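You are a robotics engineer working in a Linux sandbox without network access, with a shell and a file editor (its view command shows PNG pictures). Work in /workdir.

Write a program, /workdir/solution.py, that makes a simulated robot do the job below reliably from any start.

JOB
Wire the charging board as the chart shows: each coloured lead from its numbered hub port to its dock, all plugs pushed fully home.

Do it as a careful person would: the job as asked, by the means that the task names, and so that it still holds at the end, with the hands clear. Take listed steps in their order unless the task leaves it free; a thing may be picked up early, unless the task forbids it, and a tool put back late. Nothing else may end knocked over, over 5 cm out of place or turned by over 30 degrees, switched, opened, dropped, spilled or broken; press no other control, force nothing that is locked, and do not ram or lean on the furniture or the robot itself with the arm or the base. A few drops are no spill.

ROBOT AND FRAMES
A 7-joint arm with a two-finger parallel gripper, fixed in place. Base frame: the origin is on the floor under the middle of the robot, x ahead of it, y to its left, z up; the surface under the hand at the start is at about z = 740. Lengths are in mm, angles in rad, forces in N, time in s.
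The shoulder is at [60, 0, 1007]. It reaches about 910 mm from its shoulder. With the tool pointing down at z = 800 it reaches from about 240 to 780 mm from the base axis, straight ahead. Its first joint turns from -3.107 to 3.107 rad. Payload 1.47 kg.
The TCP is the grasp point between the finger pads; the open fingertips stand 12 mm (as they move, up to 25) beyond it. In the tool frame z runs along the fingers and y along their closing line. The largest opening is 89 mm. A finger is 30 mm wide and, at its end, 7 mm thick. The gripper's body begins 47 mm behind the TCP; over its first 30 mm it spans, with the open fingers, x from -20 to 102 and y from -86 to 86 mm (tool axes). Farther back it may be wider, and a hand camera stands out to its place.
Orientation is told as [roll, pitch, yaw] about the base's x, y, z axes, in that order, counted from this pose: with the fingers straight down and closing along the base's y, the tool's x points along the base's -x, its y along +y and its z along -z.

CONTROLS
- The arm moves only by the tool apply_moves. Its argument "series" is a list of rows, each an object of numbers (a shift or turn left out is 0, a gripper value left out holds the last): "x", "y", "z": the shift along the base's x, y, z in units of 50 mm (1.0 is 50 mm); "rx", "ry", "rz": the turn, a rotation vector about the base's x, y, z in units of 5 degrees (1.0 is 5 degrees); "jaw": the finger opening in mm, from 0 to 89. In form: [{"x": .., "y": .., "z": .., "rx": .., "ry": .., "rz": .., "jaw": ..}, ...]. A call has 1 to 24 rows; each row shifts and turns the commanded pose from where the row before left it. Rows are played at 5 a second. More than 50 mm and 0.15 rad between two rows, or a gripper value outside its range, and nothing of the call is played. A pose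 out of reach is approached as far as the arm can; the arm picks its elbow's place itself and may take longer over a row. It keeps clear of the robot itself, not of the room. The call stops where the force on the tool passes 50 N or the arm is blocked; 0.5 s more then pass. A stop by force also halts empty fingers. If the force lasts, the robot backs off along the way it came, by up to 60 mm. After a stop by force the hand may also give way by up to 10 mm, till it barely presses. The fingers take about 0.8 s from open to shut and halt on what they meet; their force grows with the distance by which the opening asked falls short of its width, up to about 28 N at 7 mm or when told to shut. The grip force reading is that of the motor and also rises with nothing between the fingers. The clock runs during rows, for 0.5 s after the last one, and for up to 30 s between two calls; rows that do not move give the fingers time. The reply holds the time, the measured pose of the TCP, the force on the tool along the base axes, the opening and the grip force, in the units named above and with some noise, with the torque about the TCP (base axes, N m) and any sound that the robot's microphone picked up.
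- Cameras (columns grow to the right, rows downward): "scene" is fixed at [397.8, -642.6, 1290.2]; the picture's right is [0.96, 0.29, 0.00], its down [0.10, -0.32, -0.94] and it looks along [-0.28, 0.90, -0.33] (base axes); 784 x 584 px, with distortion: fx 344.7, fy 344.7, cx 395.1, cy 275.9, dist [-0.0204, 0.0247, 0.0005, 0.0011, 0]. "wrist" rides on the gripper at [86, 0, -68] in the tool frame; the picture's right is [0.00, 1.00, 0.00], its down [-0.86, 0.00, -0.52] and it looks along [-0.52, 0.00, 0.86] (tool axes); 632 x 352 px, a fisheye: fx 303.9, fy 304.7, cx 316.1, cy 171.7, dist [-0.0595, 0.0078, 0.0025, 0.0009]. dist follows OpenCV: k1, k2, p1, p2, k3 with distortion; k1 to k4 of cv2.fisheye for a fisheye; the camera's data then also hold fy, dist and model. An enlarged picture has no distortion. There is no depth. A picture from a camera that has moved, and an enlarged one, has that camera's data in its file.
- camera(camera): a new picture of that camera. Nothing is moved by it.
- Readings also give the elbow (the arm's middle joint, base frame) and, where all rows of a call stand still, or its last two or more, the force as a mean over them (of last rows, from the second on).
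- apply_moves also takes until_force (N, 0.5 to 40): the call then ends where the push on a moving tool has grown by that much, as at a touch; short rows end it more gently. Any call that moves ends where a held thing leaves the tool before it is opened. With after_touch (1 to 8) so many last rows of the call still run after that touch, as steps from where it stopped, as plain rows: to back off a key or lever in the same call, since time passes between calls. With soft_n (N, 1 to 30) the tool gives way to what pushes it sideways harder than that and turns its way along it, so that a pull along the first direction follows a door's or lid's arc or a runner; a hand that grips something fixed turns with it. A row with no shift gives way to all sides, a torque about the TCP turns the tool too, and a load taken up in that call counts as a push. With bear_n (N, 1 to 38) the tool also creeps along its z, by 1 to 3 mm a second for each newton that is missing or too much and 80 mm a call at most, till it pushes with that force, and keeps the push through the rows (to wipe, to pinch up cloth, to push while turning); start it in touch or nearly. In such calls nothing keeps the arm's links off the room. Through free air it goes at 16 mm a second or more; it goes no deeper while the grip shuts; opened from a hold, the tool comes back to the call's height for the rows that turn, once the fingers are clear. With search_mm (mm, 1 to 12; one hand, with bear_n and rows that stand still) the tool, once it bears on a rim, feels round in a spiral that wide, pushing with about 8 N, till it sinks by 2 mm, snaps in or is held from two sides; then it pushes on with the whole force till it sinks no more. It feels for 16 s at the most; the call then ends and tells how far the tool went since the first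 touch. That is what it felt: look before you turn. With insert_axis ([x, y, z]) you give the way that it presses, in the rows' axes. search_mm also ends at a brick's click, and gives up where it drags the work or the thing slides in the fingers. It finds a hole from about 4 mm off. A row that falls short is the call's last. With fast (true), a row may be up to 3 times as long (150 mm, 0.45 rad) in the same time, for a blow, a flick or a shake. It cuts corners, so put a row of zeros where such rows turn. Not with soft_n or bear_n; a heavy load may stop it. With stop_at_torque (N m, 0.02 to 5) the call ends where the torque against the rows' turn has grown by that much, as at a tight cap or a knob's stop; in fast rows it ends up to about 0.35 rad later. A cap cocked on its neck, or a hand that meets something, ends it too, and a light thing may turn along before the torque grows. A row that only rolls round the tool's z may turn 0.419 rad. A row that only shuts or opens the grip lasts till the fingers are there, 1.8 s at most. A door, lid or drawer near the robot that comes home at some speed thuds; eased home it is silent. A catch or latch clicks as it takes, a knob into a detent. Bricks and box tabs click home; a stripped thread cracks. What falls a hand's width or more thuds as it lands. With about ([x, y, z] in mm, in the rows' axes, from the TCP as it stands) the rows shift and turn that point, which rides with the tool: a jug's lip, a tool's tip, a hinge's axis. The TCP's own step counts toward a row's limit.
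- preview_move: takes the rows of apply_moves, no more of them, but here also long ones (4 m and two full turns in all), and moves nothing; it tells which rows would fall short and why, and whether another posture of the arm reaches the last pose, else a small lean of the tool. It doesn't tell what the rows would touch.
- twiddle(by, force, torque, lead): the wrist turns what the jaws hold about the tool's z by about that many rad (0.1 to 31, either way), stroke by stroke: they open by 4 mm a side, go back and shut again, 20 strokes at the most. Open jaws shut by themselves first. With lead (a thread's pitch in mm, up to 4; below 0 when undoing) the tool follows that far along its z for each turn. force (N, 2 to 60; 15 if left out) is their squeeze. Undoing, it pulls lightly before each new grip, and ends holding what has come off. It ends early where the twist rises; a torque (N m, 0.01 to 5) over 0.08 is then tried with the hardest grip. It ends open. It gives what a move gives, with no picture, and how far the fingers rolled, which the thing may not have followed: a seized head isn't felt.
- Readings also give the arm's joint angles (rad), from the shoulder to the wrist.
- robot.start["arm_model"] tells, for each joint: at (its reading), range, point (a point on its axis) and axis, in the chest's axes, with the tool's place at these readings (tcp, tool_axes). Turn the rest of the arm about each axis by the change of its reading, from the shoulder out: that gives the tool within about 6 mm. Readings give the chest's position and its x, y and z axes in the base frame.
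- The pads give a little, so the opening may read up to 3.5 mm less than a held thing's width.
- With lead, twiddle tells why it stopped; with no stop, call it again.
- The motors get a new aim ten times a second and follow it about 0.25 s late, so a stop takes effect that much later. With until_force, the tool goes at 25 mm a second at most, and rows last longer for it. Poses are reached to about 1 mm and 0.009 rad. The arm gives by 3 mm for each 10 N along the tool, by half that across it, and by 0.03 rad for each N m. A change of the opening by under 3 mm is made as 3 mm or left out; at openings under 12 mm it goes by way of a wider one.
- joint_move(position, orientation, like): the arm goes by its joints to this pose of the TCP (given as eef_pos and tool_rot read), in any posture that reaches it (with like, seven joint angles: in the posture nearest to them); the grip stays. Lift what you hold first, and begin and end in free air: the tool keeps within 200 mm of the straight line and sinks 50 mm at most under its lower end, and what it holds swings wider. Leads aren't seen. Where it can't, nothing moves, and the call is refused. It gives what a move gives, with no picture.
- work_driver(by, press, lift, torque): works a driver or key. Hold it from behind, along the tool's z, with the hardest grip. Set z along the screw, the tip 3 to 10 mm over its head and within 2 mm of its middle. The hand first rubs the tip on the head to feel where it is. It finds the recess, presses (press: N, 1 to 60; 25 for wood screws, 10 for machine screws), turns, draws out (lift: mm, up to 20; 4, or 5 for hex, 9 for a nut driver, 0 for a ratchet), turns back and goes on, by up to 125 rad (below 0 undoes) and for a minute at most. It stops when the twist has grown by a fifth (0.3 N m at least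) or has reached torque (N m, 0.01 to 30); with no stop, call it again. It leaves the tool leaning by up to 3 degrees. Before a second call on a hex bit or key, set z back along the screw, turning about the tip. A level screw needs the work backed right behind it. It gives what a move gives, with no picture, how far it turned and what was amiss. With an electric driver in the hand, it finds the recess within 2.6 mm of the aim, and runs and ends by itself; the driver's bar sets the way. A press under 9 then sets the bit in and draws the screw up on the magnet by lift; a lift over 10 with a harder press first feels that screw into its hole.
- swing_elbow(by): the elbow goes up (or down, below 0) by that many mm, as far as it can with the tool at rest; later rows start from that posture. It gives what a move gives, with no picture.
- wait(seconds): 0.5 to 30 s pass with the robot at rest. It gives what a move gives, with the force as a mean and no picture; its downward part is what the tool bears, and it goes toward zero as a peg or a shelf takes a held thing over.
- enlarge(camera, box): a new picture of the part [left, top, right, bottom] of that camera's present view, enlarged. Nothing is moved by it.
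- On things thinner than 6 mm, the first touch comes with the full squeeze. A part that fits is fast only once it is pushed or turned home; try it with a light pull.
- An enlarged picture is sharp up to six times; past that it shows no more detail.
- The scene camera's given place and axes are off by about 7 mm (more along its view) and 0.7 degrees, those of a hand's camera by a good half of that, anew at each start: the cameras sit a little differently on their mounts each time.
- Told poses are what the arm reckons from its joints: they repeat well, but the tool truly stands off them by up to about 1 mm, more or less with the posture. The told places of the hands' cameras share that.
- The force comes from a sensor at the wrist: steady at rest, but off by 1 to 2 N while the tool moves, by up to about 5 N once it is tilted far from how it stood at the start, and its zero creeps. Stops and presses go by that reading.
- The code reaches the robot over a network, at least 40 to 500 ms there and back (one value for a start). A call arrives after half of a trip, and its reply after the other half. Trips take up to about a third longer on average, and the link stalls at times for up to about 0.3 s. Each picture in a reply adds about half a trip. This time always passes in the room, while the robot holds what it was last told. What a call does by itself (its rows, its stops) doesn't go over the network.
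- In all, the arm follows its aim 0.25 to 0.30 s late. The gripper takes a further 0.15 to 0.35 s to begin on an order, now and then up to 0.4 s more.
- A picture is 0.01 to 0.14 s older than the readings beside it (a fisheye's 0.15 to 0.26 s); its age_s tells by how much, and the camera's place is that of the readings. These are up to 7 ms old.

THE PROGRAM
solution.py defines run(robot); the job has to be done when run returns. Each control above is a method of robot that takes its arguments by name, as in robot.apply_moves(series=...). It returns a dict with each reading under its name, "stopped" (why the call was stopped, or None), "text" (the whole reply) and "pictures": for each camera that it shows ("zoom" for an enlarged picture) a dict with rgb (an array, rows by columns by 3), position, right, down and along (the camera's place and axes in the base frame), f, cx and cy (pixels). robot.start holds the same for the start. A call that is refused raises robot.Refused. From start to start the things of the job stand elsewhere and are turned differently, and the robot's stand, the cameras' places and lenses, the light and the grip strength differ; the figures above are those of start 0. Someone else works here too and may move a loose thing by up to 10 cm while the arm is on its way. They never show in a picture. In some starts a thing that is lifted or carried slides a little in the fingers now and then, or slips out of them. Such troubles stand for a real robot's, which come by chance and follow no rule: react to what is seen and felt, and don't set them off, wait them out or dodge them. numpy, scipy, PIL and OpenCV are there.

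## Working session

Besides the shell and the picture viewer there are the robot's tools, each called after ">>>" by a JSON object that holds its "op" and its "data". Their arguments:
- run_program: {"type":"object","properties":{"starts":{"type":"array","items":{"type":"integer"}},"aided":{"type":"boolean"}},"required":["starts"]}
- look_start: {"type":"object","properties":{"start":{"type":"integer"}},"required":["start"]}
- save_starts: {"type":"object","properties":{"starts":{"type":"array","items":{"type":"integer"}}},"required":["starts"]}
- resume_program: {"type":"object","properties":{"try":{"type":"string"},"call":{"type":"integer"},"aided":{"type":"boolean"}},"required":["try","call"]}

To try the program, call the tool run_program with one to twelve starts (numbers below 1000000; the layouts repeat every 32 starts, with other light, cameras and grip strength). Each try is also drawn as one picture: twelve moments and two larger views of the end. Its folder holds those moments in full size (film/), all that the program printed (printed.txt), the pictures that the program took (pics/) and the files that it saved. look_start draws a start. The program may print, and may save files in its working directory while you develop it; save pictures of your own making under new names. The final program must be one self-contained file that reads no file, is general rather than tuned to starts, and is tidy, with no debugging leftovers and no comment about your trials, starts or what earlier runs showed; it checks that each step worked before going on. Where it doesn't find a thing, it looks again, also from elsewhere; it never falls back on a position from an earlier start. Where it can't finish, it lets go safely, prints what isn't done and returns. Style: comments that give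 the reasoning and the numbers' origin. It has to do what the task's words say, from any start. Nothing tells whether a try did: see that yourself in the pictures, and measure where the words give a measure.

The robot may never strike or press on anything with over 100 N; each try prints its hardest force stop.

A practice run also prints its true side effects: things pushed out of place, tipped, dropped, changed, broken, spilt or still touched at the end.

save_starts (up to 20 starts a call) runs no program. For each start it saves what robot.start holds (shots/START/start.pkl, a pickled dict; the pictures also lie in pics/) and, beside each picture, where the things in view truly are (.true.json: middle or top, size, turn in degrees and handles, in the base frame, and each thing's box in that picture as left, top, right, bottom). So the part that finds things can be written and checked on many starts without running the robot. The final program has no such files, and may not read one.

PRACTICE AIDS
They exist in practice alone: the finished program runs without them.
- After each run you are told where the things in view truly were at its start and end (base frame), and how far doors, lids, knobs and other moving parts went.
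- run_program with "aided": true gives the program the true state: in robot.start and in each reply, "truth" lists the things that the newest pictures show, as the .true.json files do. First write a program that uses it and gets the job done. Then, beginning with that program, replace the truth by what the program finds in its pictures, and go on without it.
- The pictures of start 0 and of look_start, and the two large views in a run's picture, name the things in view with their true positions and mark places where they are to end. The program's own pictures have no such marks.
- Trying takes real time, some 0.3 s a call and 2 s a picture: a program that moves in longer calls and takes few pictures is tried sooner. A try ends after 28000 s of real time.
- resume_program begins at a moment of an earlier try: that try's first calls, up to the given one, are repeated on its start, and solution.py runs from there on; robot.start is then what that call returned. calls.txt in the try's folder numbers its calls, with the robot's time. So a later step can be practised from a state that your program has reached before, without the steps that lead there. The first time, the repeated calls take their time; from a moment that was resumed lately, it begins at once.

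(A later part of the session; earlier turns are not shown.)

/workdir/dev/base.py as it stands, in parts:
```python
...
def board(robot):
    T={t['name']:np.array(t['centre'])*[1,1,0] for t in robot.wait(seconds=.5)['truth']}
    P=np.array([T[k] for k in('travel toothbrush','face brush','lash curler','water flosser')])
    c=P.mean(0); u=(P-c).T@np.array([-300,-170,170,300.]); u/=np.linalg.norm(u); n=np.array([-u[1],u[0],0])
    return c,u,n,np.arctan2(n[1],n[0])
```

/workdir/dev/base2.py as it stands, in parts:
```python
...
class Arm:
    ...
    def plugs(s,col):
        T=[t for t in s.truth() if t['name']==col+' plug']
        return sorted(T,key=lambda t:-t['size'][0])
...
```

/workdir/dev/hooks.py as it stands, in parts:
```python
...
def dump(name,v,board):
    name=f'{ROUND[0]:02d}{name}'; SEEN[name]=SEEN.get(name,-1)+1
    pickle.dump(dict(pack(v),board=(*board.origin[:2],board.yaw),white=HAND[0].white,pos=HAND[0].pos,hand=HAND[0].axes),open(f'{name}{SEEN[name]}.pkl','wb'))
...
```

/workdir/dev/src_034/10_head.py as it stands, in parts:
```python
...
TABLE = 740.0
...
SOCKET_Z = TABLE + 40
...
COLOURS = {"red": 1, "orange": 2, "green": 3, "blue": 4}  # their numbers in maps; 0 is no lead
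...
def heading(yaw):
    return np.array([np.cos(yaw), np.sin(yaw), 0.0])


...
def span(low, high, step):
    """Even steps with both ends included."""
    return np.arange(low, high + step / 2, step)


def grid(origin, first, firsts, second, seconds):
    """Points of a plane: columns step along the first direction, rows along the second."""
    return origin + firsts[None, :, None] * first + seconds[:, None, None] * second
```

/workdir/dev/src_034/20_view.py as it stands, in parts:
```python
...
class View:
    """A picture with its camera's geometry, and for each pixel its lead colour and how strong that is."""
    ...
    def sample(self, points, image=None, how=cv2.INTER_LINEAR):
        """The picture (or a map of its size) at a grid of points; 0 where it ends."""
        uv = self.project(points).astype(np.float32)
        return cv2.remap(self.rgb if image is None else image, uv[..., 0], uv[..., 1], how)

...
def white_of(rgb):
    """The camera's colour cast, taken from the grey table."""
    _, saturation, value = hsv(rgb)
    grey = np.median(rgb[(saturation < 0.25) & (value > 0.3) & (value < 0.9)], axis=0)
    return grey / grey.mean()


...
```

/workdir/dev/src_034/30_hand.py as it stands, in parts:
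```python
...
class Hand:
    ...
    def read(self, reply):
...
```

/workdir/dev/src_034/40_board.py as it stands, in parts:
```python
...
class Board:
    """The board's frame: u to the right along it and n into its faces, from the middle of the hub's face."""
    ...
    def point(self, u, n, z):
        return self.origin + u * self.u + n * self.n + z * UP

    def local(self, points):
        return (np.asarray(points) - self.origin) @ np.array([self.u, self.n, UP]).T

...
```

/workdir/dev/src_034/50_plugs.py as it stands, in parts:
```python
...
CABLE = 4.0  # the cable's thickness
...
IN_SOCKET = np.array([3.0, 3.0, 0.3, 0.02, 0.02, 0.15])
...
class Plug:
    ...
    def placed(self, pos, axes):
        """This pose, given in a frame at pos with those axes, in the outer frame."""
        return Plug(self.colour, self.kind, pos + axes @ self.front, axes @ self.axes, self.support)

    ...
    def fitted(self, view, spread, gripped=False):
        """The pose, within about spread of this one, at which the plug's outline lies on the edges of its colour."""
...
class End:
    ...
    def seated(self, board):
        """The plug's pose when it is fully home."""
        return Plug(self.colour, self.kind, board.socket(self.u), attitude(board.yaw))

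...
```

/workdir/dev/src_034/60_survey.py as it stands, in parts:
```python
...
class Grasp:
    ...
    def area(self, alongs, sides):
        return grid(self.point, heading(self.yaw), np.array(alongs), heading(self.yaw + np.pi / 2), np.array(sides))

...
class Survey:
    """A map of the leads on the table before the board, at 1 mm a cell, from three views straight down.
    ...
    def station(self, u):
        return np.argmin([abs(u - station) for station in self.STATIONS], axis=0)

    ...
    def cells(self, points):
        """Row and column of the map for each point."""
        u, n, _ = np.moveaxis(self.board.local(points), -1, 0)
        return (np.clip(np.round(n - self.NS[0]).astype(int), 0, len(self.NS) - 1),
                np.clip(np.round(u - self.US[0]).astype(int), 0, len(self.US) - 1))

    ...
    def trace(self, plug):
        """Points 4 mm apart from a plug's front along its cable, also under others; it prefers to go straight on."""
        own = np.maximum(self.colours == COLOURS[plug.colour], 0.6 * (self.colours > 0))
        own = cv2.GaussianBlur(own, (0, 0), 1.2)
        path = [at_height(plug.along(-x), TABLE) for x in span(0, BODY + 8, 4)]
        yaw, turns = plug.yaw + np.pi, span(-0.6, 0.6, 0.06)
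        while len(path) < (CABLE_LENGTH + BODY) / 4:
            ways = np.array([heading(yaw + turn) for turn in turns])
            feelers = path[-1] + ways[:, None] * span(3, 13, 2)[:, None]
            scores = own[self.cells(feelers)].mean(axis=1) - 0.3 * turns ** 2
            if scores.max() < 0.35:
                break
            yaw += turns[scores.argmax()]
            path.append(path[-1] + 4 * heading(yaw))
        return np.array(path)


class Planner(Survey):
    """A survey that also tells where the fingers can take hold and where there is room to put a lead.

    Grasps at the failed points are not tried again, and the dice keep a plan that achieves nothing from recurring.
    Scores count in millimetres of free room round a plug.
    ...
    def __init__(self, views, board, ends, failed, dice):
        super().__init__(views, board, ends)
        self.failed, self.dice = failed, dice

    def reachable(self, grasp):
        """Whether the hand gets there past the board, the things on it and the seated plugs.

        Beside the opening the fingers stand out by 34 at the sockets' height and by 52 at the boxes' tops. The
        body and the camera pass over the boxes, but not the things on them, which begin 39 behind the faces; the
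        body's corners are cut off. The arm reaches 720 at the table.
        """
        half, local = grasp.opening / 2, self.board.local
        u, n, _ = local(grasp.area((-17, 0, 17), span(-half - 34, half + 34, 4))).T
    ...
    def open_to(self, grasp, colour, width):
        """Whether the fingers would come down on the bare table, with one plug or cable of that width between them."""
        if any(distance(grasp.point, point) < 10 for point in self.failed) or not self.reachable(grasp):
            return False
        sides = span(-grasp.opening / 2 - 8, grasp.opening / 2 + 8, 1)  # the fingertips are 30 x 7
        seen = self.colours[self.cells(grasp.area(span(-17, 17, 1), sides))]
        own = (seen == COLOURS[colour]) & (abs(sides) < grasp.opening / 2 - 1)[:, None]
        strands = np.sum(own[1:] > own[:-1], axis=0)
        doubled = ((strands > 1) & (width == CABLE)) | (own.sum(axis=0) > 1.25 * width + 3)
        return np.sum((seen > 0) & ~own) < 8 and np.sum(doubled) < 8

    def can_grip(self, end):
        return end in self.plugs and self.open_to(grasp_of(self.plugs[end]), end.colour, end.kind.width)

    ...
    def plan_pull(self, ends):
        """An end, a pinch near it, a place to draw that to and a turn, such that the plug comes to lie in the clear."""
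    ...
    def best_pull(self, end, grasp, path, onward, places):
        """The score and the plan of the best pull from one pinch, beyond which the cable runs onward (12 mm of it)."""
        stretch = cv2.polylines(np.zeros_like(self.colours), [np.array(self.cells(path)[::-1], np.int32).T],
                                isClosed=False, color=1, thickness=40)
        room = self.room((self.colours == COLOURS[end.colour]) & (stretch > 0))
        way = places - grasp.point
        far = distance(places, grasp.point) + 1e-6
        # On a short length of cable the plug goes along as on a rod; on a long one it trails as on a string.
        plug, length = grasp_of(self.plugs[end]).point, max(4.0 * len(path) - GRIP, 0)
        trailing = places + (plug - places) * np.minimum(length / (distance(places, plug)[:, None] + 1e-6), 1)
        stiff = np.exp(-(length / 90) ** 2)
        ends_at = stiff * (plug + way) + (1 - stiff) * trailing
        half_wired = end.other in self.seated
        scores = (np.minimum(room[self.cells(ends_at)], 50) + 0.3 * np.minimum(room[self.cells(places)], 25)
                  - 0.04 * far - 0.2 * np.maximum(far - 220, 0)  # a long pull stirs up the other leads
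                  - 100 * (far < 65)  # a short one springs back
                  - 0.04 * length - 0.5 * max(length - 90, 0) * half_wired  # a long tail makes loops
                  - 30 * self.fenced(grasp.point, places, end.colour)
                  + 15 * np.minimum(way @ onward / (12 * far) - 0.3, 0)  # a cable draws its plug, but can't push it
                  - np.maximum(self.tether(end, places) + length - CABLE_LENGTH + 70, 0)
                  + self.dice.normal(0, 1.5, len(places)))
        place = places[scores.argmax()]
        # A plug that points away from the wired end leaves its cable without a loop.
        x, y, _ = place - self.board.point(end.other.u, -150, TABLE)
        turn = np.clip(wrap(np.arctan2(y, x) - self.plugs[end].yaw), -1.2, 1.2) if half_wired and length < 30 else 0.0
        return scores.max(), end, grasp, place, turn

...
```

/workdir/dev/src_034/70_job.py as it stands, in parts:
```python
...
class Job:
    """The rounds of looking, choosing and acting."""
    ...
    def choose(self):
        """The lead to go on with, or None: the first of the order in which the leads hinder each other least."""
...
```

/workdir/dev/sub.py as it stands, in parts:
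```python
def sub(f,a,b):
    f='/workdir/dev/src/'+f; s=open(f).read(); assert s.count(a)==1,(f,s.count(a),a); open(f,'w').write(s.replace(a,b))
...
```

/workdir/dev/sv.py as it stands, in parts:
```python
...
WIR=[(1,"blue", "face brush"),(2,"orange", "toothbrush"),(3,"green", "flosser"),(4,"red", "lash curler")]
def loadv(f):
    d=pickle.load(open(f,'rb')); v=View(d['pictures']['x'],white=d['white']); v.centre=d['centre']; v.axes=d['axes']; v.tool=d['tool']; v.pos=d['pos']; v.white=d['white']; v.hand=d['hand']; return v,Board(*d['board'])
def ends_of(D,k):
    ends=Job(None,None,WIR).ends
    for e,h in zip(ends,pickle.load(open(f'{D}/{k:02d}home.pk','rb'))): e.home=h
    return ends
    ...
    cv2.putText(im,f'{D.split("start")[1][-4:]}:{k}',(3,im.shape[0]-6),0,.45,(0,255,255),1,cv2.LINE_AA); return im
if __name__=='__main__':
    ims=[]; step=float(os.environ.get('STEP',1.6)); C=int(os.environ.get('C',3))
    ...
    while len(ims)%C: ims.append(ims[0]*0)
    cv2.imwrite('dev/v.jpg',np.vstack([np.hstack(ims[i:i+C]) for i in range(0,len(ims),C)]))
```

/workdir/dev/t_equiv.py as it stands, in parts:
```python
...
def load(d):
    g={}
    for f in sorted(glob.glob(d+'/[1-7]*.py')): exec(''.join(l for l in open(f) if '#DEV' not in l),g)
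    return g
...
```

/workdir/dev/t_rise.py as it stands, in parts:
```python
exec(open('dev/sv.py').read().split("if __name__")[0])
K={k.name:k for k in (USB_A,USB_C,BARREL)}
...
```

```bash
cd /workdir; sed -n 1,45p runs/034_start1029/calls.txt | cut -c1-200; cat runs/034_start1029/pics/585_zoom.json; cat dev/src/30_hand.py; sed -n 140,260p dev/src/50_plugs.py
```

```text
1 7.4 s apply_moves
2 9.5 s apply_moves
3 9.7 s camera
4 17.0 s apply_moves
5 18.9 s apply_moves
6 19.0 s enlarge
7 21.1 s apply_moves
8 21.3 s enlarge
9 23.1 s apply_moves
10 23.4 s enlarge
11 26.3 s apply_moves
12 26.5 s enlarge
13 28.8 s apply_moves
14 28.9 s enlarge
15 30.8 s apply_moves
16 31.0 s enlarge
17 36.0 s apply_moves
18 39.6 s apply_moves
19 41.5 s apply_moves
20 41.7 s enlarge
21 44.3 s apply_moves
22 45.3 s joint_move
23 47.5 s apply_moves
24 47.7 s enlarge
25 48.0 s enlarge
26 50.3 s apply_moves
27 51.5 s apply_moves
28 54.1 s joint_move
29 55.8 s apply_moves
30 56.0 s enlarge
31 59.0 s apply_moves
32 59.2 s enlarge
33 62.2 s apply_moves
34 62.4 s enlarge
35 76.5 s joint_move
36 79.2 s apply_moves
37 79.4 s enlarge
38 80.7 s apply_moves
39 83.4 s apply_moves
40 85.4 s apply_moves
41 86.5 s apply_moves
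42 88.7 s apply_moves
43 91.2 s apply_moves
44 95.3 s apply_moves
45 106.3 s apply_moves
{"position": [438.9, 218.0, 1170.7], "right": [0.7334, -0.6799, -0.0005], "down": [-0.661, -0.7132, 0.2334], "along": [-0.159, -0.1709, -0.9723], "f": 481.9, "cx": 304.7, "cy": 427.6, "age_s": 0.174}

# ---------------------------------------------------------------------------------------------------- the arm


class Hand:
    """The arm's moves and the wrist camera.

    The hand's axes are ahead (away from its camera), left and up (from the fingertips to the wrist), so a gripped
    plug points ahead and the camera sees both it and its socket between the fingers. The heading, yaw, is not
    wrapped: with the elbow upright the last joint stands at bearing - pi - yaw, so it tells which way round to turn.
    """

    # The last joint ends at 3.05 either way. Beyond EASY_TURN the arm begins to swing its elbow out instead.
    LAST_JOINT = 2.95
    EASY_TURN = 2.75

    def __init__(self, robot):
        self.robot = robot
        self.mount = np.zeros(6)  # how the wrist camera sits otherwise than told
        self.white = np.ones(3)
        self.heard = ""
        self.shut = False
        self.read(robot.start)
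        told = View(robot.start["pictures"]["wrist"])
        self.lens = dict(told.picture, position=(told.centre - self.pos) @ self.tool,
                         **dict(zip(("right", "down", "along"), told.axes @ self.tool)))

    def call(self, control, **arguments):
        try:
            return getattr(self.robot, control)(**arguments)
        except self.robot.Refused as refusal:
            raise Trouble(f"{control} was refused: {refusal}") from refusal

    def read(self, reply):
        self.reply = reply
        self.pos = np.array(reply["eef_pos"], float)
        self.axes = Rotation.from_euler("xyz", reply["tool_rot"]).as_matrix()
        self.tool = self.axes @ TOOL_DOWN
        yaw, self.roll, pitch = Rotation.from_matrix(self.axes).as_euler("ZXY")
        self.tilt = -pitch
        expected = bearing(self.pos) - np.pi - reply["joint angles"][6]
        self.yaw = expected + wrap(yaw - expected)
        self.force = np.array(reply.get("mean force", reply["force"]), float)
        self.width = reply["grip_width"]
        self.heard += " ".join(line for line in reply["text"].splitlines() if line.startswith("heard"))

    def play(self, steps, jaw=None, settle=0, **options):
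        """Play rows of (shift, turn), then so many that stand still; True if nothing stopped them."""
        units = np.repeat([50.0, np.radians(5)], 3)
        steps = list(steps) + [np.zeros(6)] * settle
        rows = [dict(zip(("x", "y", "z", "rx", "ry", "rz"), map(float, s / units))) for s in steps]
        if jaw is not None:
            rows[0]["jaw"], self.shut = float(jaw), jaw == 0
        self.read(self.call("apply_moves", series=rows, **options))
        return not self.reply["stopped"]

    def shift(self, by, rows=1, **options):
        return self.play([np.r_[np.asarray(by) / rows, 0, 0, 0]] * rows, **options)

    def set_jaw(self, opening, rows=4):
        self.play([], jaw=opening, settle=rows)

    def nearest(self, yaw):
        """That heading, counted the short way round from the present one."""
        return self.yaw + wrap(yaw - self.yaw)

    def unwound(self, pos, yaw, slack=0.0):
        """That heading, counted the nearest way round on which the last joint overruns by slack at most."""
        def overrun(option):
            return max(abs(bearing(pos) - np.pi - option) - self.LAST_JOINT, slack)

        options = self.nearest(yaw) + 2 * np.pi * np.array([0, -1, 1])
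        return min(options, key=lambda option: (overrun(option), abs(option - self.yaw)))

    def limited(self, pos, yaw):
        """That heading, as far as the last joint keeps a margin there."""
        inward = bearing(pos) - np.pi
        return np.clip(yaw, inward - self.EASY_TURN, inward + self.EASY_TURN)

    def carried(self, pos):
        """The heading at another place that leaves the last joint as it is."""
        return self.yaw + bearing(pos) - bearing(self.pos)

    def move(self, pos, yaw=None, tilt=None, roll=0.0, step=40.0, settle=1, **options):
        """Go straight to a pose, within the limits of 0.15 rad a row and 24 rows a call; True if it was reached."""
        pos = np.asarray(pos, float)
        goal = np.array([self.yaw if yaw is None else yaw, self.tilt if tilt is None else tilt, roll])
        for _ in range(6):
            now = np.array([self.yaw, self.tilt, self.roll])
            count = int(np.ceil(max(distance(pos, self.pos) / step, distance(goal, now) / 0.14, 1)))
            last = count + settle <= 24
            turns = [attitude(*(now + (goal - now) * k / count)) for k in range(min(count, 24 if last else 20) + 1)]
            steps = [np.r_[(pos - self.pos) / count, Rotation.from_matrix(b @ a.T).as_rotvec()]
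                     for a, b in zip(turns, turns[1:])]
            if not self.play(steps, settle=settle if last else 1, **options):
                return False
            if last:
                break
        return distance(pos, self.pos) < 6 and abs(goal[0] - self.yaw) < 0.05

    def swing(self, pos, yaw, tilt):
        """Go through free air by the joints, into the posture with the elbow upright.

        The heading is reached as far as the last joint keeps a margin. A refusal does no harm: nothing has
        moved, and the straight move that follows is checked.
        """
        yaw = self.limited(pos, yaw)
        upright = [bearing(pos), 0.0, 0.0, 2.1, 0.0, 1.0, bearing(pos) - np.pi - yaw]
        orientation = Rotation.from_matrix(attitude(yaw, tilt)).as_euler("xyz")
        try:
            self.read(self.call("joint_move", position=pos.tolist(), orientation=orientation.tolist(), like=upright))
        except Trouble as trouble:
            print(trouble)

    def look(self):
        return View(self.call("camera", camera="wrist")["pictures"]["wrist"], self.tool, self.mount)

    def zoom(self, point, reach):
        """An enlarged picture of what lies within reach of a point."""
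        lens = dict(self.lens, position=self.pos + self.tool @ self.lens["position"],
                    **{k: self.tool @ self.lens[k] for k in ("right", "down", "along")})
        view = View(lens, self.tool, self.mount)
        # A box of 100 pixels is the sixfold enlargement, past which there is no more detail.
        half = np.clip(lens["f"] * np.arctan(reach / distance(point, view.centre)), 50, 200)
        size = np.array(view.rgb.shape[1::-1])
        middle = np.clip(view.project(point), 20, size - 20)
        half = np.minimum(half, np.minimum(middle, size - middle))
        reply = self.call("enlarge", camera="wrist", box=np.r_[middle - half, middle + half].tolist())
        return View(reply["pictures"]["zoom"], self.tool, self.mount, self.white)
def hull_distance(pixels, points):
    """How far each pixel lies outside the convex hull of the points (below 0: inside)."""
    corners = points[cv2.convexHull(points.astype(np.float32), returnPoints=False)[:, 0]]
    sides = np.roll(corners, -1, axis=0) - corners
    normals = sides[:, ::-1] * [1, -1] / (np.hypot(*sides.T)[:, None] + 1e-9)
    return (pixels @ normals.T - (corners * normals).sum(1)).max(1)


def merit(plug):
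    """A fit's support, less a toll for unlikely poses: on its side, aslant, or sunk into the table."""
    sine, cosine = abs(np.sin(plug.roll)), abs(np.cos(plug.roll))
    sunk = TABLE + plug.kind.resting(plug.roll) - plug.middle[2]
    return plug.support - 0.06 * sine - 0.15 * sine * cosine - 0.2 * abs(plug.rise) - 0.03 * max(sunk - 1, 0)


def lying(colour, kind, front, yaw, view):
    """The pose in which such a plug best fits the picture near that place.

    A twisted cable may hold a flat plug on its side or aslant; behind a round one it arches up and dips its nose.
    """
    fits = []
    for rise, roll in np.radians([(0, 0), (-16, 0)] if kind is BARREL else [(0, 0), (0, 90), (0, 45), (0, -45)]):
        guess = Plug(colour, kind, at_height(front, TABLE + kind.resting(roll)), attitude(yaw, rise, roll))
        fits.append(guess.fitted(view, ON_TABLE))
        if merit(fits[-1]) > 0.9:
            break
    return max(fits, key=merit)


def in_fingers(plug, view):
    """The pose of a plug that was gripped in this pose, and may since have slid or pitched between the pads."""
    def score(fit):
        return fit.support - 0.03 * distance(fit.along(-PIVOT), plug.along(-PIVOT))

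    fits = []
    for slide, pitch in product((0, 5, -5, 10, -10), (0, -0.22, 0.22)):
        axes = plug.axes @ attitude(0, pitch)
        guess = Plug(plug.colour, plug.kind, plug.along(slide - PIVOT) + PIVOT * axes[:, 0], axes)
        fits.append(guess.fitted(view, IN_HAND, gripped=True))
        if score(fits[-1]) > 0.92:
            break
    return max(fits, key=score)


class End:
    """One end of a lead, and the socket that it belongs in."""

    def __init__(self, lead, kind, u, name):
        self.lead, self.colour, self.kind, self.u, self.name = lead, lead.colour, kind, u, name
        self.home = False
        self.other = None

    def __str__(self):
        return f"{self.colour} plug for {self.name}"

    def seated(self, board):
        """The plug's pose when it is fully home."""
        return Plug(self.colour, self.kind, board.socket(self.u), attitude(board.yaw))

    def anchor(self, board):
        """The point of the table under the seated plug's rear, from which its cable then reaches."""
        return board.point(self.u, -40, TABLE)


class Lead:
    """A lead's two ends, hub end first, and how the work on it has gone."""

    def __init__(self, port, colour, dock):
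        self.colour = colour
        self.ends = (End(self, USB_A, PORTS[port], f"port {port}"),
                     End(self, BARREL if DOCKS[dock] in ROUND_SOCKETS else USB_C, DOCKS[dock], f"the {dock}"))
        self.ends[0].other, self.ends[1].other = self.ends[::-1]
        self.steps = self.troubles = self.peels = 0
        self.tipped = []  # the rolls that have been tried on its plugs
```

```bash
cd /workdir; cat dev/src/40_board.py | head -60; python3 -c "
import json
d=json.load(open('shots/1029/pics/000_scene.true.json'))
for t in d if isinstance(d,list) else d.get('things',d): print(str(t)[:220])
"; ls shots/1029 shots/1029/pics; ls -d runs/*start29 runs/*start125 runs/*start93 runs/*start157 runs/*start61 2>/dev/null
```

```text
# ---------------------------------------------------------------------------------------------------- the board


class Board:
    """The board's frame: u to the right along it and n into its faces, from the middle of the hub's face."""

    def __init__(self, x, y, yaw):
        self.yaw = yaw
        self.origin = np.array([x, y, 0.0])
        self.u, self.n = heading(yaw - np.pi / 2), heading(yaw)

    def point(self, u, n, z):
        return self.origin + u * self.u + n * self.n + z * UP

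    def local(self, points):
        return (np.asarray(points) - self.origin) @ np.array([self.u, self.n, UP]).T

    def socket(self, u):
        return self.point(u, 0, SOCKET_Z)


def spot_board(views):
    """A score from 0 to 1 and the board's rough pose: a plan of its parts is tried at all places and turns."""
    # Each layer: height, patches (middle and half width in u, from and to in n), surface, share of the score.
    layers = [(BOX_TOP, [(u, 40, 4, 36) for u in DOCKS.values()], "white", 0.3),  # the docks' tops
              (BOX_TOP, [(0, 78, 4, 70)], "black", 0.3),  # the hub's top
              (PLANK_TOP - 5, [(u, 12, 0, 8) for u in (-360, -235, -105, 105, 235, 360)], "wood", 0.2),
              (SOCKET_Z, [(u, 40, -2, 2) for u in DOCKS.values()], "white", 0.1),  # the docks' faces
              (TABLE, [(0, 370, -45, -10)], "grey", 0.1)]  # the table in front
    step = 5.0
    xs = span(-900, 1000, step)  # all that the arm can reach
    maps = []
    for z, _, surface, _ in layers:
        points = grid(z * UP, heading(0), xs, heading(np.pi / 2), xs)
        votes = [(v.sample(points, surface_map(v.rgb, surface)), v.sample(points).max(-1) > 0) for v in views]
        maps.append(sum(v for v, _ in votes) / np.maximum(sum(seen for _, seen in votes), 1).astype(np.float32))
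    best = (-1.0, None)
    offsets = span(-400, 400, step)
    around = grid(np.zeros(3), heading(0), offsets, heading(np.pi / 2), offsets)
    for yaw in np.radians(np.arange(0, 360, 2)):
        u, n, _ = np.moveaxis(Board(0, 0, yaw).local(around), -1, 0)
        score = 0
        for seen, (_, patches, _, weight) in zip(maps, layers):
            kernel = sum((abs(u - middle) <= half) & (n >= near) & (n <= far) for middle, half, near, far in patches)
            score = score + weight * cv2.filter2D(seen, -1, kernel / kernel.sum(), borderType=cv2.BORDER_CONSTANT)
        score[points @ heading(yaw) < 300] = 0  # the sockets face the robot, with room before them
        row, column = np.unravel_index(score.argmax(), score.shape)
        if score[row, column] > best[0]:
            best = (score[row, column], Board(xs[column], xs[row], yaw))
    return best


def surface_map(rgb, surface):
    """How much each pixel looks like that surface. Brightness is taken relative to the table's grey."""
    hue, saturation, value = hsv(rgb)
    plain = (saturation < 0.25) & (value > 0.25)
    value = value / np.median(value[plain])
    return {"white": np.clip((value - 0.95) / 0.25, 0, 1) * (saturation < 0.3),
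{'name': 'blue lead', 'centre': [372.0, 123.0, 743.0], 'corners': [[357.0, 235.0, 745.0], [302.0, 211.0, 745.0], [385.0, 34.0, 742.0], [422.0, 48.0, 742.0]], 'top_z': 745.0, 'box': [241, 237, 303, 308]}
{'name': 'blue plug', 'centre': [294.0, 231.0, 745.0], 'size': [17.0, 10.0, 47.0], 'yaw': 23.0, 'tilt': 90, 'foot_top_z': [740.0, 750.0], 'box': [301, 293, 317, 313]}
{'name': 'blue plug', 'centre': [350.0, 253.0, 745.0], 'size': [13.0, 10.0, 44.0], 'yaw': 23.0, 'tilt': 90, 'foot_top_z': [740.0, 750.0], 'box': [272, 307, 284, 327]}
{'name': 'orange lead', 'centre': [110.0, 496.0, 744.0], 'corners': [[226.0, 473.0, 746.0], [47.0, 551.0, 744.0], [24.0, 508.0, 748.0], [192.0, 431.0, 745.0]], 'top_z': 748.0, 'box': [364, 394, 510, 462]}
{'name': 'orange plug', 'centre': [212.0, 423.0, 745.0], 'size': [17.0, 10.0, 47.0], 'yaw': -114.0, 'tilt': 90, 'foot_top_z': [740.0, 750.0], 'box': [352, 384, 382, 400]}
{'name': 'orange plug', 'centre': [246.0, 465.0, 746.0], 'size': [12.0, 12.0, 48.0], 'yaw': -114.0, 'tilt': 90, 'foot_top_z': [739.0, 752.0], 'box': [333, 417, 365, 429]}
{'name': 'green lead', 'centre': [84.0, 422.0, 744.0], 'corners': [[184.0, 379.0, 746.0], [32.0, 496.0, 743.0], [2.0, 456.0, 742.0], [153.0, 328.0, 745.0]], 'top_z': 747.0, 'box': [381, 333, 506, 417]}
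{'name': 'green plug', 'centre': [169.0, 314.0, 745.0], 'size': [17.0, 10.0, 47.0], 'yaw': -131.0, 'tilt': 90, 'foot_top_z': [740.0, 750.0], 'box': [369, 320, 394, 336]}
{'name': 'green plug', 'centre': [200.0, 365.0, 746.0], 'size': [12.0, 12.0, 48.0], 'yaw': -130.0, 'tilt': 90, 'foot_top_z': [740.0, 752.0], 'box': [356, 350, 381, 365]}
{'name': 'red lead', 'centre': [433.0, 314.0, 743.0], 'corners': [[511.0, 271.0, 742.0], [367.0, 409.0, 745.0], [334.0, 359.0, 745.0], [477.0, 238.0, 742.0]], 'top_z': 745.0, 'box': [181, 322, 286, 404]}
{'name': 'red plug', 'centre': [316.0, 371.0, 745.0], 'size': [17.0, 10.0, 47.0], 'yaw': 56.0, 'tilt': 90, 'foot_top_z': [740.0, 750.0], 'box': [285, 366, 313, 382]}
{'name': 'red plug', 'centre': [350.0, 420.0, 745.0], 'size': [13.0, 10.0, 44.0], 'yaw': 56.0, 'tilt': 90, 'foot_top_z': [740.0, 750.0], 'box': [263, 401, 291, 416]}
{'name': 'water flosser', 'centre': [583.0, 327.0, 907.0], 'size': [42.0, 42.0, 202.0], 'yaw': -43.0, 'tilt': 0, 'foot_top_z': [806.0, 1008.0], 'box': [-14, 267, 113, 373]}
{'name': 'lash curler', 'centre': [488.0, 416.0, 864.0], 'size': [20.0, 20.0, 116.0], 'yaw': -43.0, 'tilt': 0, 'foot_top_z': [806.0, 922.0], 'box': [103, 369, 162, 413]}
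shots/1029:
pics
start.pkl

shots/1029/pics:
000_scene.json
000_scene.png
000_scene.true.json
000_wrist.json
000_wrist.png
000_wrist.true.json
runs/024_start29
runs/028_start93
runs/030_start125
runs/031_start157
```

```bash
cd /workdir; cat > dev/t_1029.py <<'EOF'
exec(open('dev/sv.py').read().split("if __name__")[0])
import json
from PIL import Image
def pic(D,n):
    j=json.load(open(f'{D}/pics/{n:03d}_zoom.json')); p={k:(np.array(v,float) if isinstance(v,list) else v) for k,v in j.items()}
    p['rgb']=np.array(Image.open(f'{D}/pics/{n:03d}_zoom.png').convert('RGB')); return p
D='runs/034_start1029'
b=loadv('runs/031_start157/01v0.pkl')[1]
def s1029(ns):
    P=[pic(D,n) for n in ns]; white=white_of(P[1]['rgb'])
    V=sorted([View(p,white=white) for p in P],key=lambda v:b.local(v.centre)[0])
    ends=Job(None,None,WIR).ends
    # shift each view so that seated plugs fit
    for it in range(3):
      for i,v in enumerate(V):
        ds=[]
        for e in ends:
            if abs(e.u-Survey.STATIONS[i])>140: continue
            f=e.seated(b).fitted(v,IN_SOCKET*[2,2,1,1,1,1])
            if f.support>.55: ds.append(f.front-e.seated(b).front)
        if ds: v.centre=v.centre-np.median(ds,0)
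    return Planner(V,b,ends,[],np.random.default_rng(0)),V,ends
def draw(S,V,step=1):
    us=span(-500,500,step); ns=span(-330,30,step)[::-1]; b=S.board
    G=grid(b.point(0,0,744),b.u,us,b.n,ns); near=np.argmin([abs(us-u) for u in Survey.STATIONS],0)
    im=np.choose(near[None,:,None],[v.sample(G) for v in V])[:,:,::-1].copy()
    def px(p):
        u,n,_=b.local(p); return (int((u+500)/step),int((30-n)/step))
    return im,px
if __name__=='__main__':
    ims=[]
    for ns in((585,587,589),(745,747,749)):
        S,V,ends=s1029(ns); print([str(e) for e in S.seated],[str(e) for e in S.plugs])
        im,px=draw(S,V,.7); ims.append(im)
    cv2.imwrite('dev/v.jpg',np.vstack(ims))
EOF
python3 dev/t_1029.py
```

```text
[] ['red plug for port 4', 'red plug for the lash curler', 'orange plug for port 2', 'orange plug for the toothbrush', 'green plug for port 3', 'green plug for the flosser', 'blue plug for port 1', 'blue plug for the face brush']
[] ['red plug for port 4', 'red plug for the lash curler', 'orange plug for port 2', 'orange plug for the toothbrush', 'green plug for port 3', 'green plug for the flosser', 'blue plug for port 1', 'blue plug for the face brush']
```

View /workdir/dev/v.jpg

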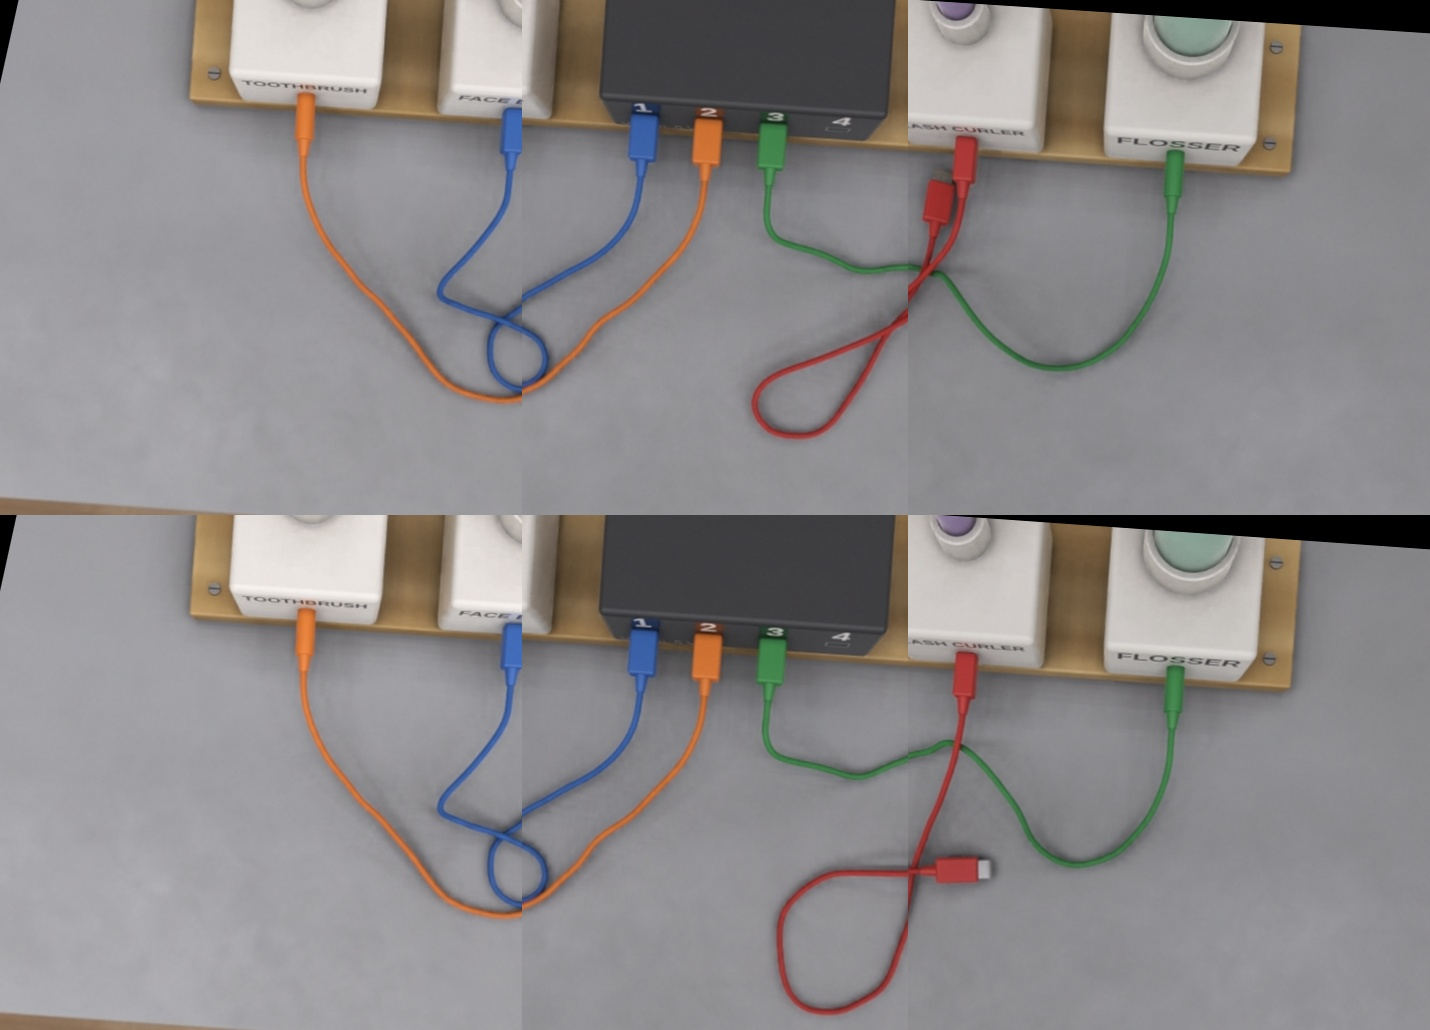

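```bash
cd /workdir; python3 - <<'EOF'
import re
s=open('dev/t_1029.py').read()
s=s.replace("def s1029(ns):","""def _board():
    P=[pic(D,n) for n in (585,587,589)]; white=white_of(P[1]['rgb'])
    V=sorted([View(p,white=white) for p in P],key=lambda v:b.local(v.centre)[0])
    V0=[loadv(f'runs/031_start157/01v{i}.pkl')[0] for i in range(3)]
    d=V[2].centre-V[0].centre; yaw=np.arctan2(d[1],d[0])+np.pi/2
    loc=b.local(V0[1].picture['position']); B=Board(0,0,yaw); o=V[1].centre-B.point(*loc)
    return Board(o[0],o[1],yaw)
b=_board()
def s1029(ns):""")
s=s.replace("im,px=draw(S,V,.7); ims.append(im)","""im,px=draw(S,V,.7); ims.append(im)
        loose=[e for e in ends if e not in S.seated]
        for e in loose:
            for p in S.trace(S.plugs[e]): cv2.circle(im,px(p),1,(255,255,0),-1)
            print('can grip',S.can_grip(e))
        if hasattr(S,'fast'):
            for p in S.points[S.fast][::7]: cv2.circle(im,px(p),0,(0,255,255),-1)
        e,g,pl,t=S.plan_pull(loose); cv2.arrowedLine(im,px(g.point),px(pl),(255,255,255),1,cv2.LINE_AA,tipLength=.05)
        cv2.polylines(im,[np.array([px(p) for p in g.area((-15,15),(-g.opening/2,g.opening/2)).reshape(-1,3)[[0,1,3,2]]])],True,(255,255,255))""")
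open('dev/t_1029.py','w').write(s)
EOF
python3 dev/t_1029.py
```

```text
['blue plug for port 1', 'blue plug for the face brush', 'orange plug for port 2', 'orange plug for the toothbrush', 'green plug for port 3', 'green plug for the flosser', 'red plug for the lash curler'] ['red plug for port 4']
can grip False
['blue plug for port 1', 'blue plug for the face brush', 'orange plug for port 2', 'orange plug for the toothbrush', 'green plug for port 3', 'green plug for the flosser', 'red plug for the lash curler'] ['red plug for port 4']
can grip False
```

View /workdir/dev/v.jpg

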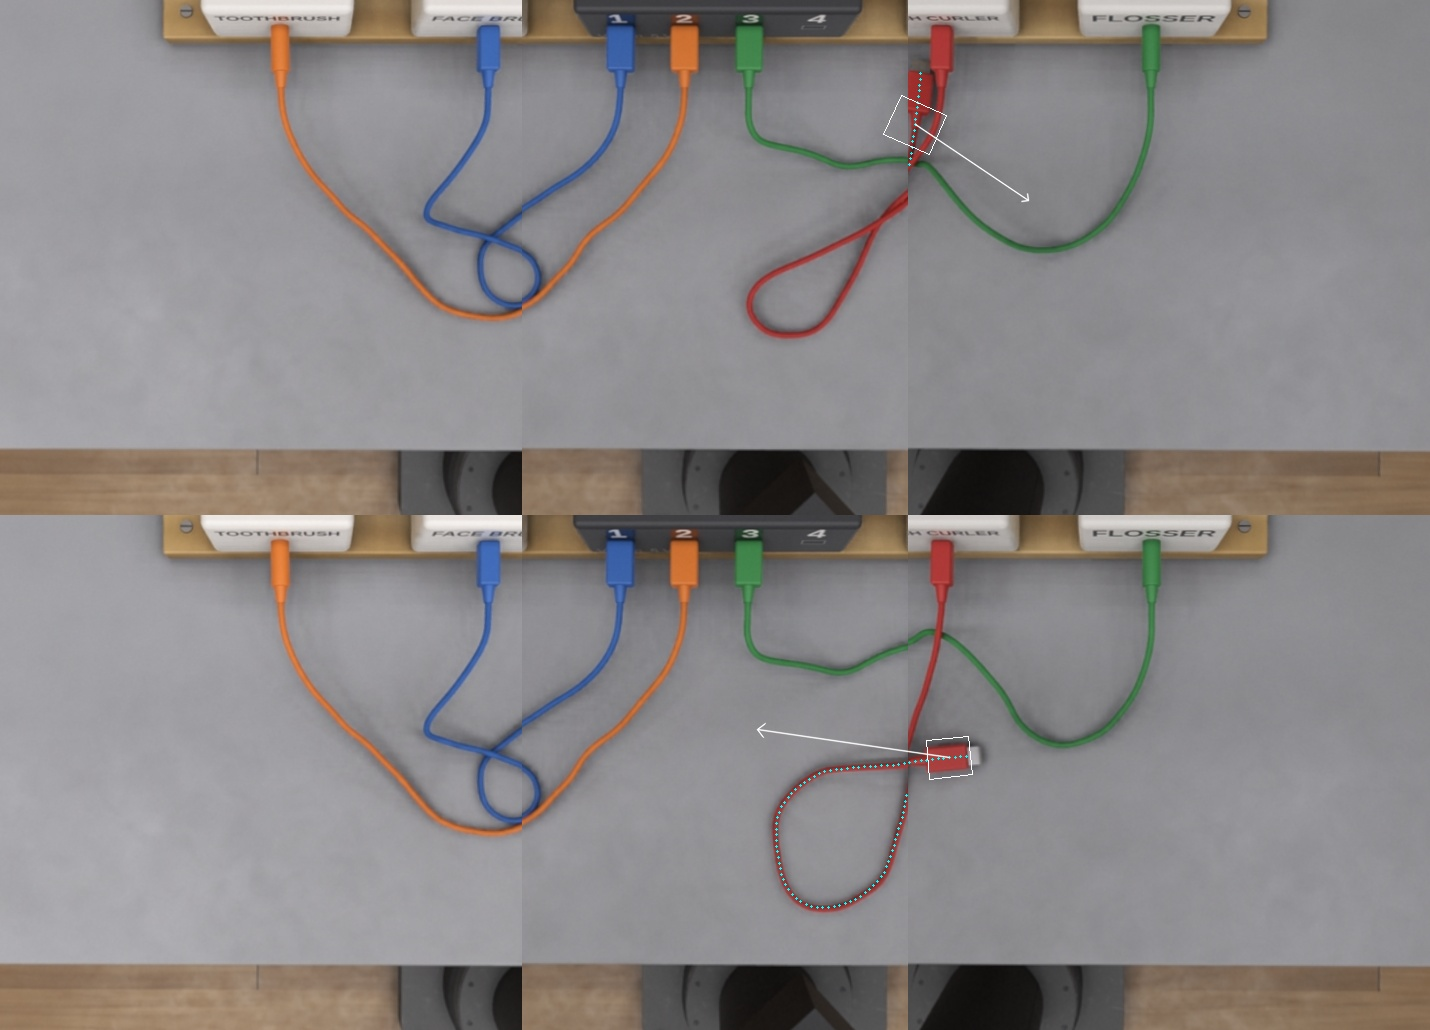

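```bash
cd /workdir; cat dev/sub.py; python3 - <<'EOF'
exec(open('dev/sub.py').read())
sub('60_survey.py','''            path.append(path[-1] + 4 * heading(yaw))
        return np.array(path)
''','''            path.append(path[-1] + 4 * heading(yaw))
        return np.array(path)

    def strip(self, path, width):
        """The cells along a path."""
        corners = np.array(self.cells(path)[::-1], np.int32).T
        return cv2.polylines(np.zeros_like(self.colours), [corners], isClosed=False, color=1, thickness=width) > 0
''')
sub('60_survey.py','''        self.failed, self.dice = failed, dice
''','''        self.failed, self.dice = failed, dice
        # A half-wired lead may cross itself. Its first 200 mm from the socket are to stay out of the fingers,
        # for a pull there would draw the seated plug.
        self.moored = np.zeros(self.colours.shape, bool)
        for end, plug in self.seated.items():
            if end.other not in self.seated:
                ray = plug.front - views[self.station(end.u)].centre
                shown = plug.placed(ray * (TABLE + CABLE - SOCKET_Z) / ray[2], np.eye(3))  # where the map has it
                self.moored |= self.strip(self.trace(shown)[:50], int(CABLE))
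''')
sub('60_survey.py','''        seen = self.colours[self.cells(grasp.area(span(-17, 17, 1), sides))]
        own = (seen == COLOURS[colour]) & (abs(sides) < grasp.opening / 2 - 1)[:, None]
''','''        cells = self.cells(grasp.area(span(-17, 17, 1), sides))
        seen = self.colours[cells]
        own = (seen == COLOURS[colour]) & ~self.moored[cells] & (abs(sides) < grasp.opening / 2 - 1)[:, None]
''')
sub('60_survey.py','''        stretch = cv2.polylines(np.zeros_like(self.colours), [np.array(self.cells(path)[::-1], np.int32).T],
                                isClosed=False, color=1, thickness=40)
        room = self.room((self.colours == COLOURS[end.colour]) & (stretch > 0))
''','''        room = self.room((self.colours == COLOURS[end.colour]) & self.strip(path, 40))
''')
EOF
cat > dev/t_moor.py <<'EOF'
exec(open('dev/sv.py').read().split("if __name__")[0])
from multiprocessing import Pool
cv2.setNumThreads(1)
def one(a):
    D,k=a
    ends=ends_of(D,k)
    if not any(e.home and not e.other.home for e in ends): return None
    try: V=[loadv(f'{D}/{k:02d}v{i}.pkl') for i in range(3)]
    except Exception: return None
    S=Planner([v for v,_ in V],V[0][1],ends,[],np.random.default_rng(0))
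    out=[]
    M=S.moored.copy()
    for e in ends:
        if e not in S.seated and e.other in S.seated:
            r=[]
            for m in (M*False,M):
                S.moored=m; S.dice=np.random.default_rng(0)
                if S.can_grip(e): r.append('grip')
                else:
                    try:
                        p=S.plan_pull([e]); r.append(tuple(np.round(np.r_[S.board.local(p[1].point)[:2],S.board.local(p[2])[:2]]).tolist()))
                    except Trouble as t: r.append('none')
            out.append((D,k,str(e),r,int(M.sum())))
    return out
if __name__=='__main__':
    A=[(os.path.dirname(f),int(os.path.basename(f)[:2])) for f in sorted(glob.glob('runs/0[23]*/*home.pk')) if int(f[5:8])>=24]
    with Pool(os.cpu_count()) as p: R=[x for r in p.map(one,A,4) if r for x in r]
    pickle.dump(R,open('/tmp/moor.pk','wb'))
    print(len(A),len(R),'grip',sum(r[3][0]=='grip' for r in R),np.percentile([r[4] for r in R],[0,5,25,50,75]))
    for r in R:
        if r[3][0]!=r[3][1]: print(r)
EOF
nproc; python3 dev/t_1029.py >/dev/null; cp dev/v.jpg dev/v2.jpg; time OMP_NUM_THREADS=1 OPENBLAS_NUM_THREADS=1 python3 dev/t_moor.py
```

```text
def sub(f,a,b):
    f='/workdir/dev/src/'+f; s=open(f).read(); assert s.count(a)==1,(f,s.count(a),a); open(f,'w').write(s.replace(a,b))
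def between(f,a,b,new):
    f='/workdir/dev/src/'+f; s=open(f).read(); i=s.index(a); j=s.index(b,i) if b else len(s); open(f,'w').write(s[:i]+new+s[j:])
2
Still running in the background as job /tmp/bash_jobs.1000/221412d5a4f9 (pid 8190).
```

View /workdir/dev/v2.jpg

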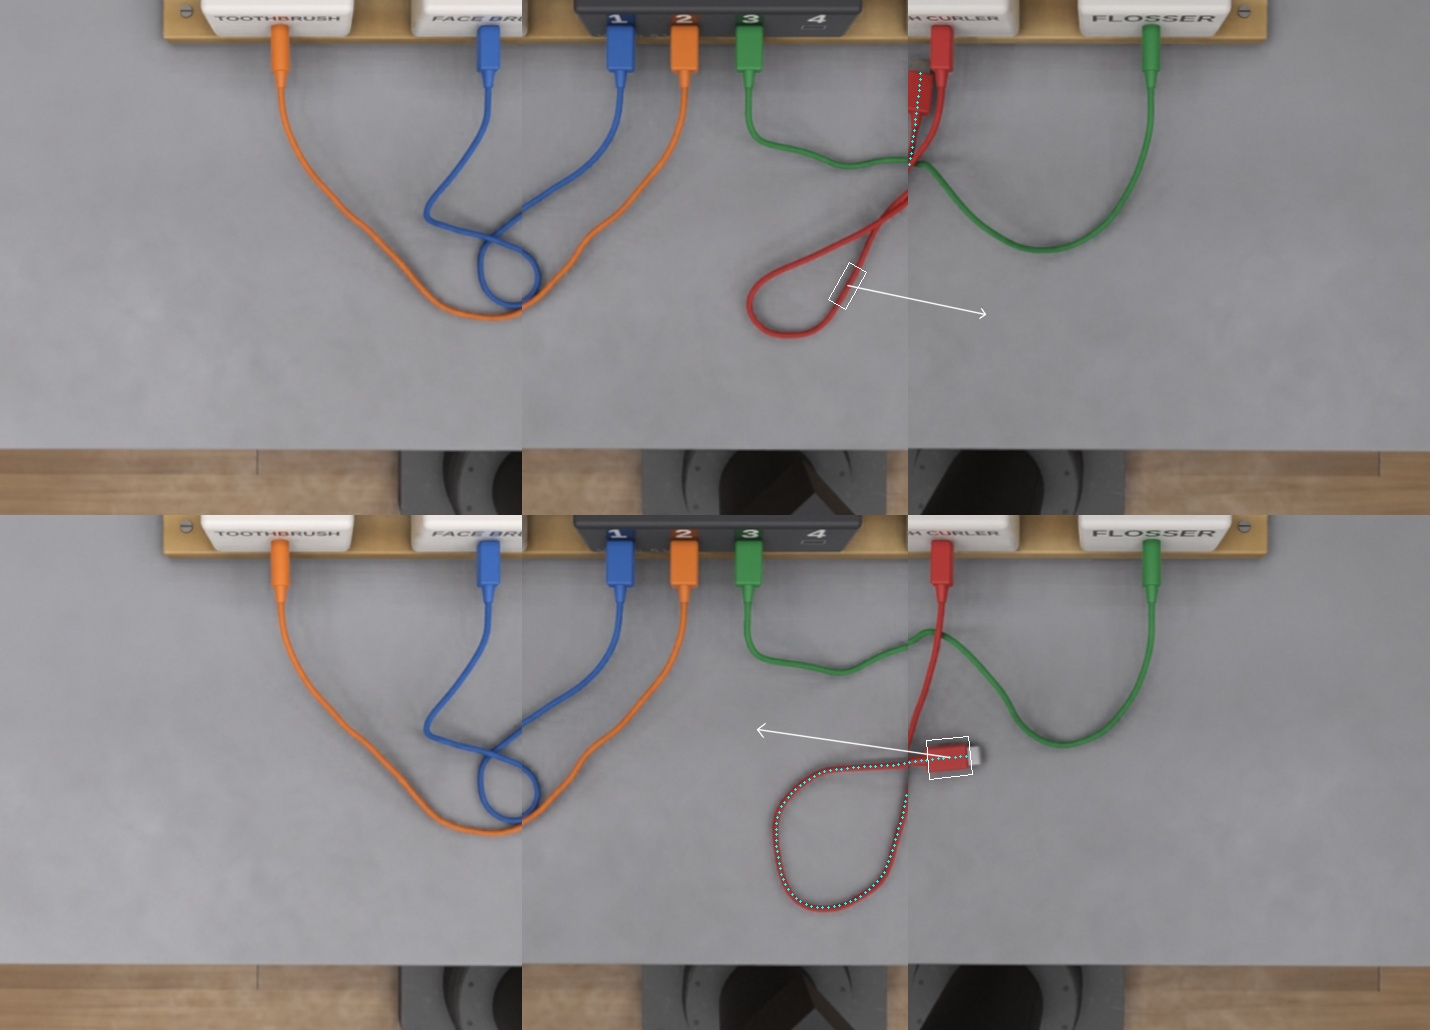

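```bash
cat /tmp/bash_jobs.1000/221412d5a4f9/stdout /tmp/bash_jobs.1000/221412d5a4f9/stderr | cut -c1-220
```

```text
def sub(f,a,b):
    f='/workdir/dev/src/'+f; s=open(f).read(); assert s.count(a)==1,(f,s.count(a),a); open(f,'w').write(s.replace(a,b))
def between(f,a,b,new):
    f='/workdir/dev/src/'+f; s=open(f).read(); i=s.index(a); j=s.index(b,i) if b else len(s); open(f,'w').write(s[:i]+new+s[j:])
2
591 319 grip 284 [553.  862.5 939.5 954.  968. ]
('runs/024_start18', 16, 'orange plug for the toothbrush', [(-26.0, -160.0, 20.0, -150.0), (-140.0, -176.0, -20.0, -170.0)], 1911)

real	11m19.347s
user	22m15.457s
sys	0m10.924s
```

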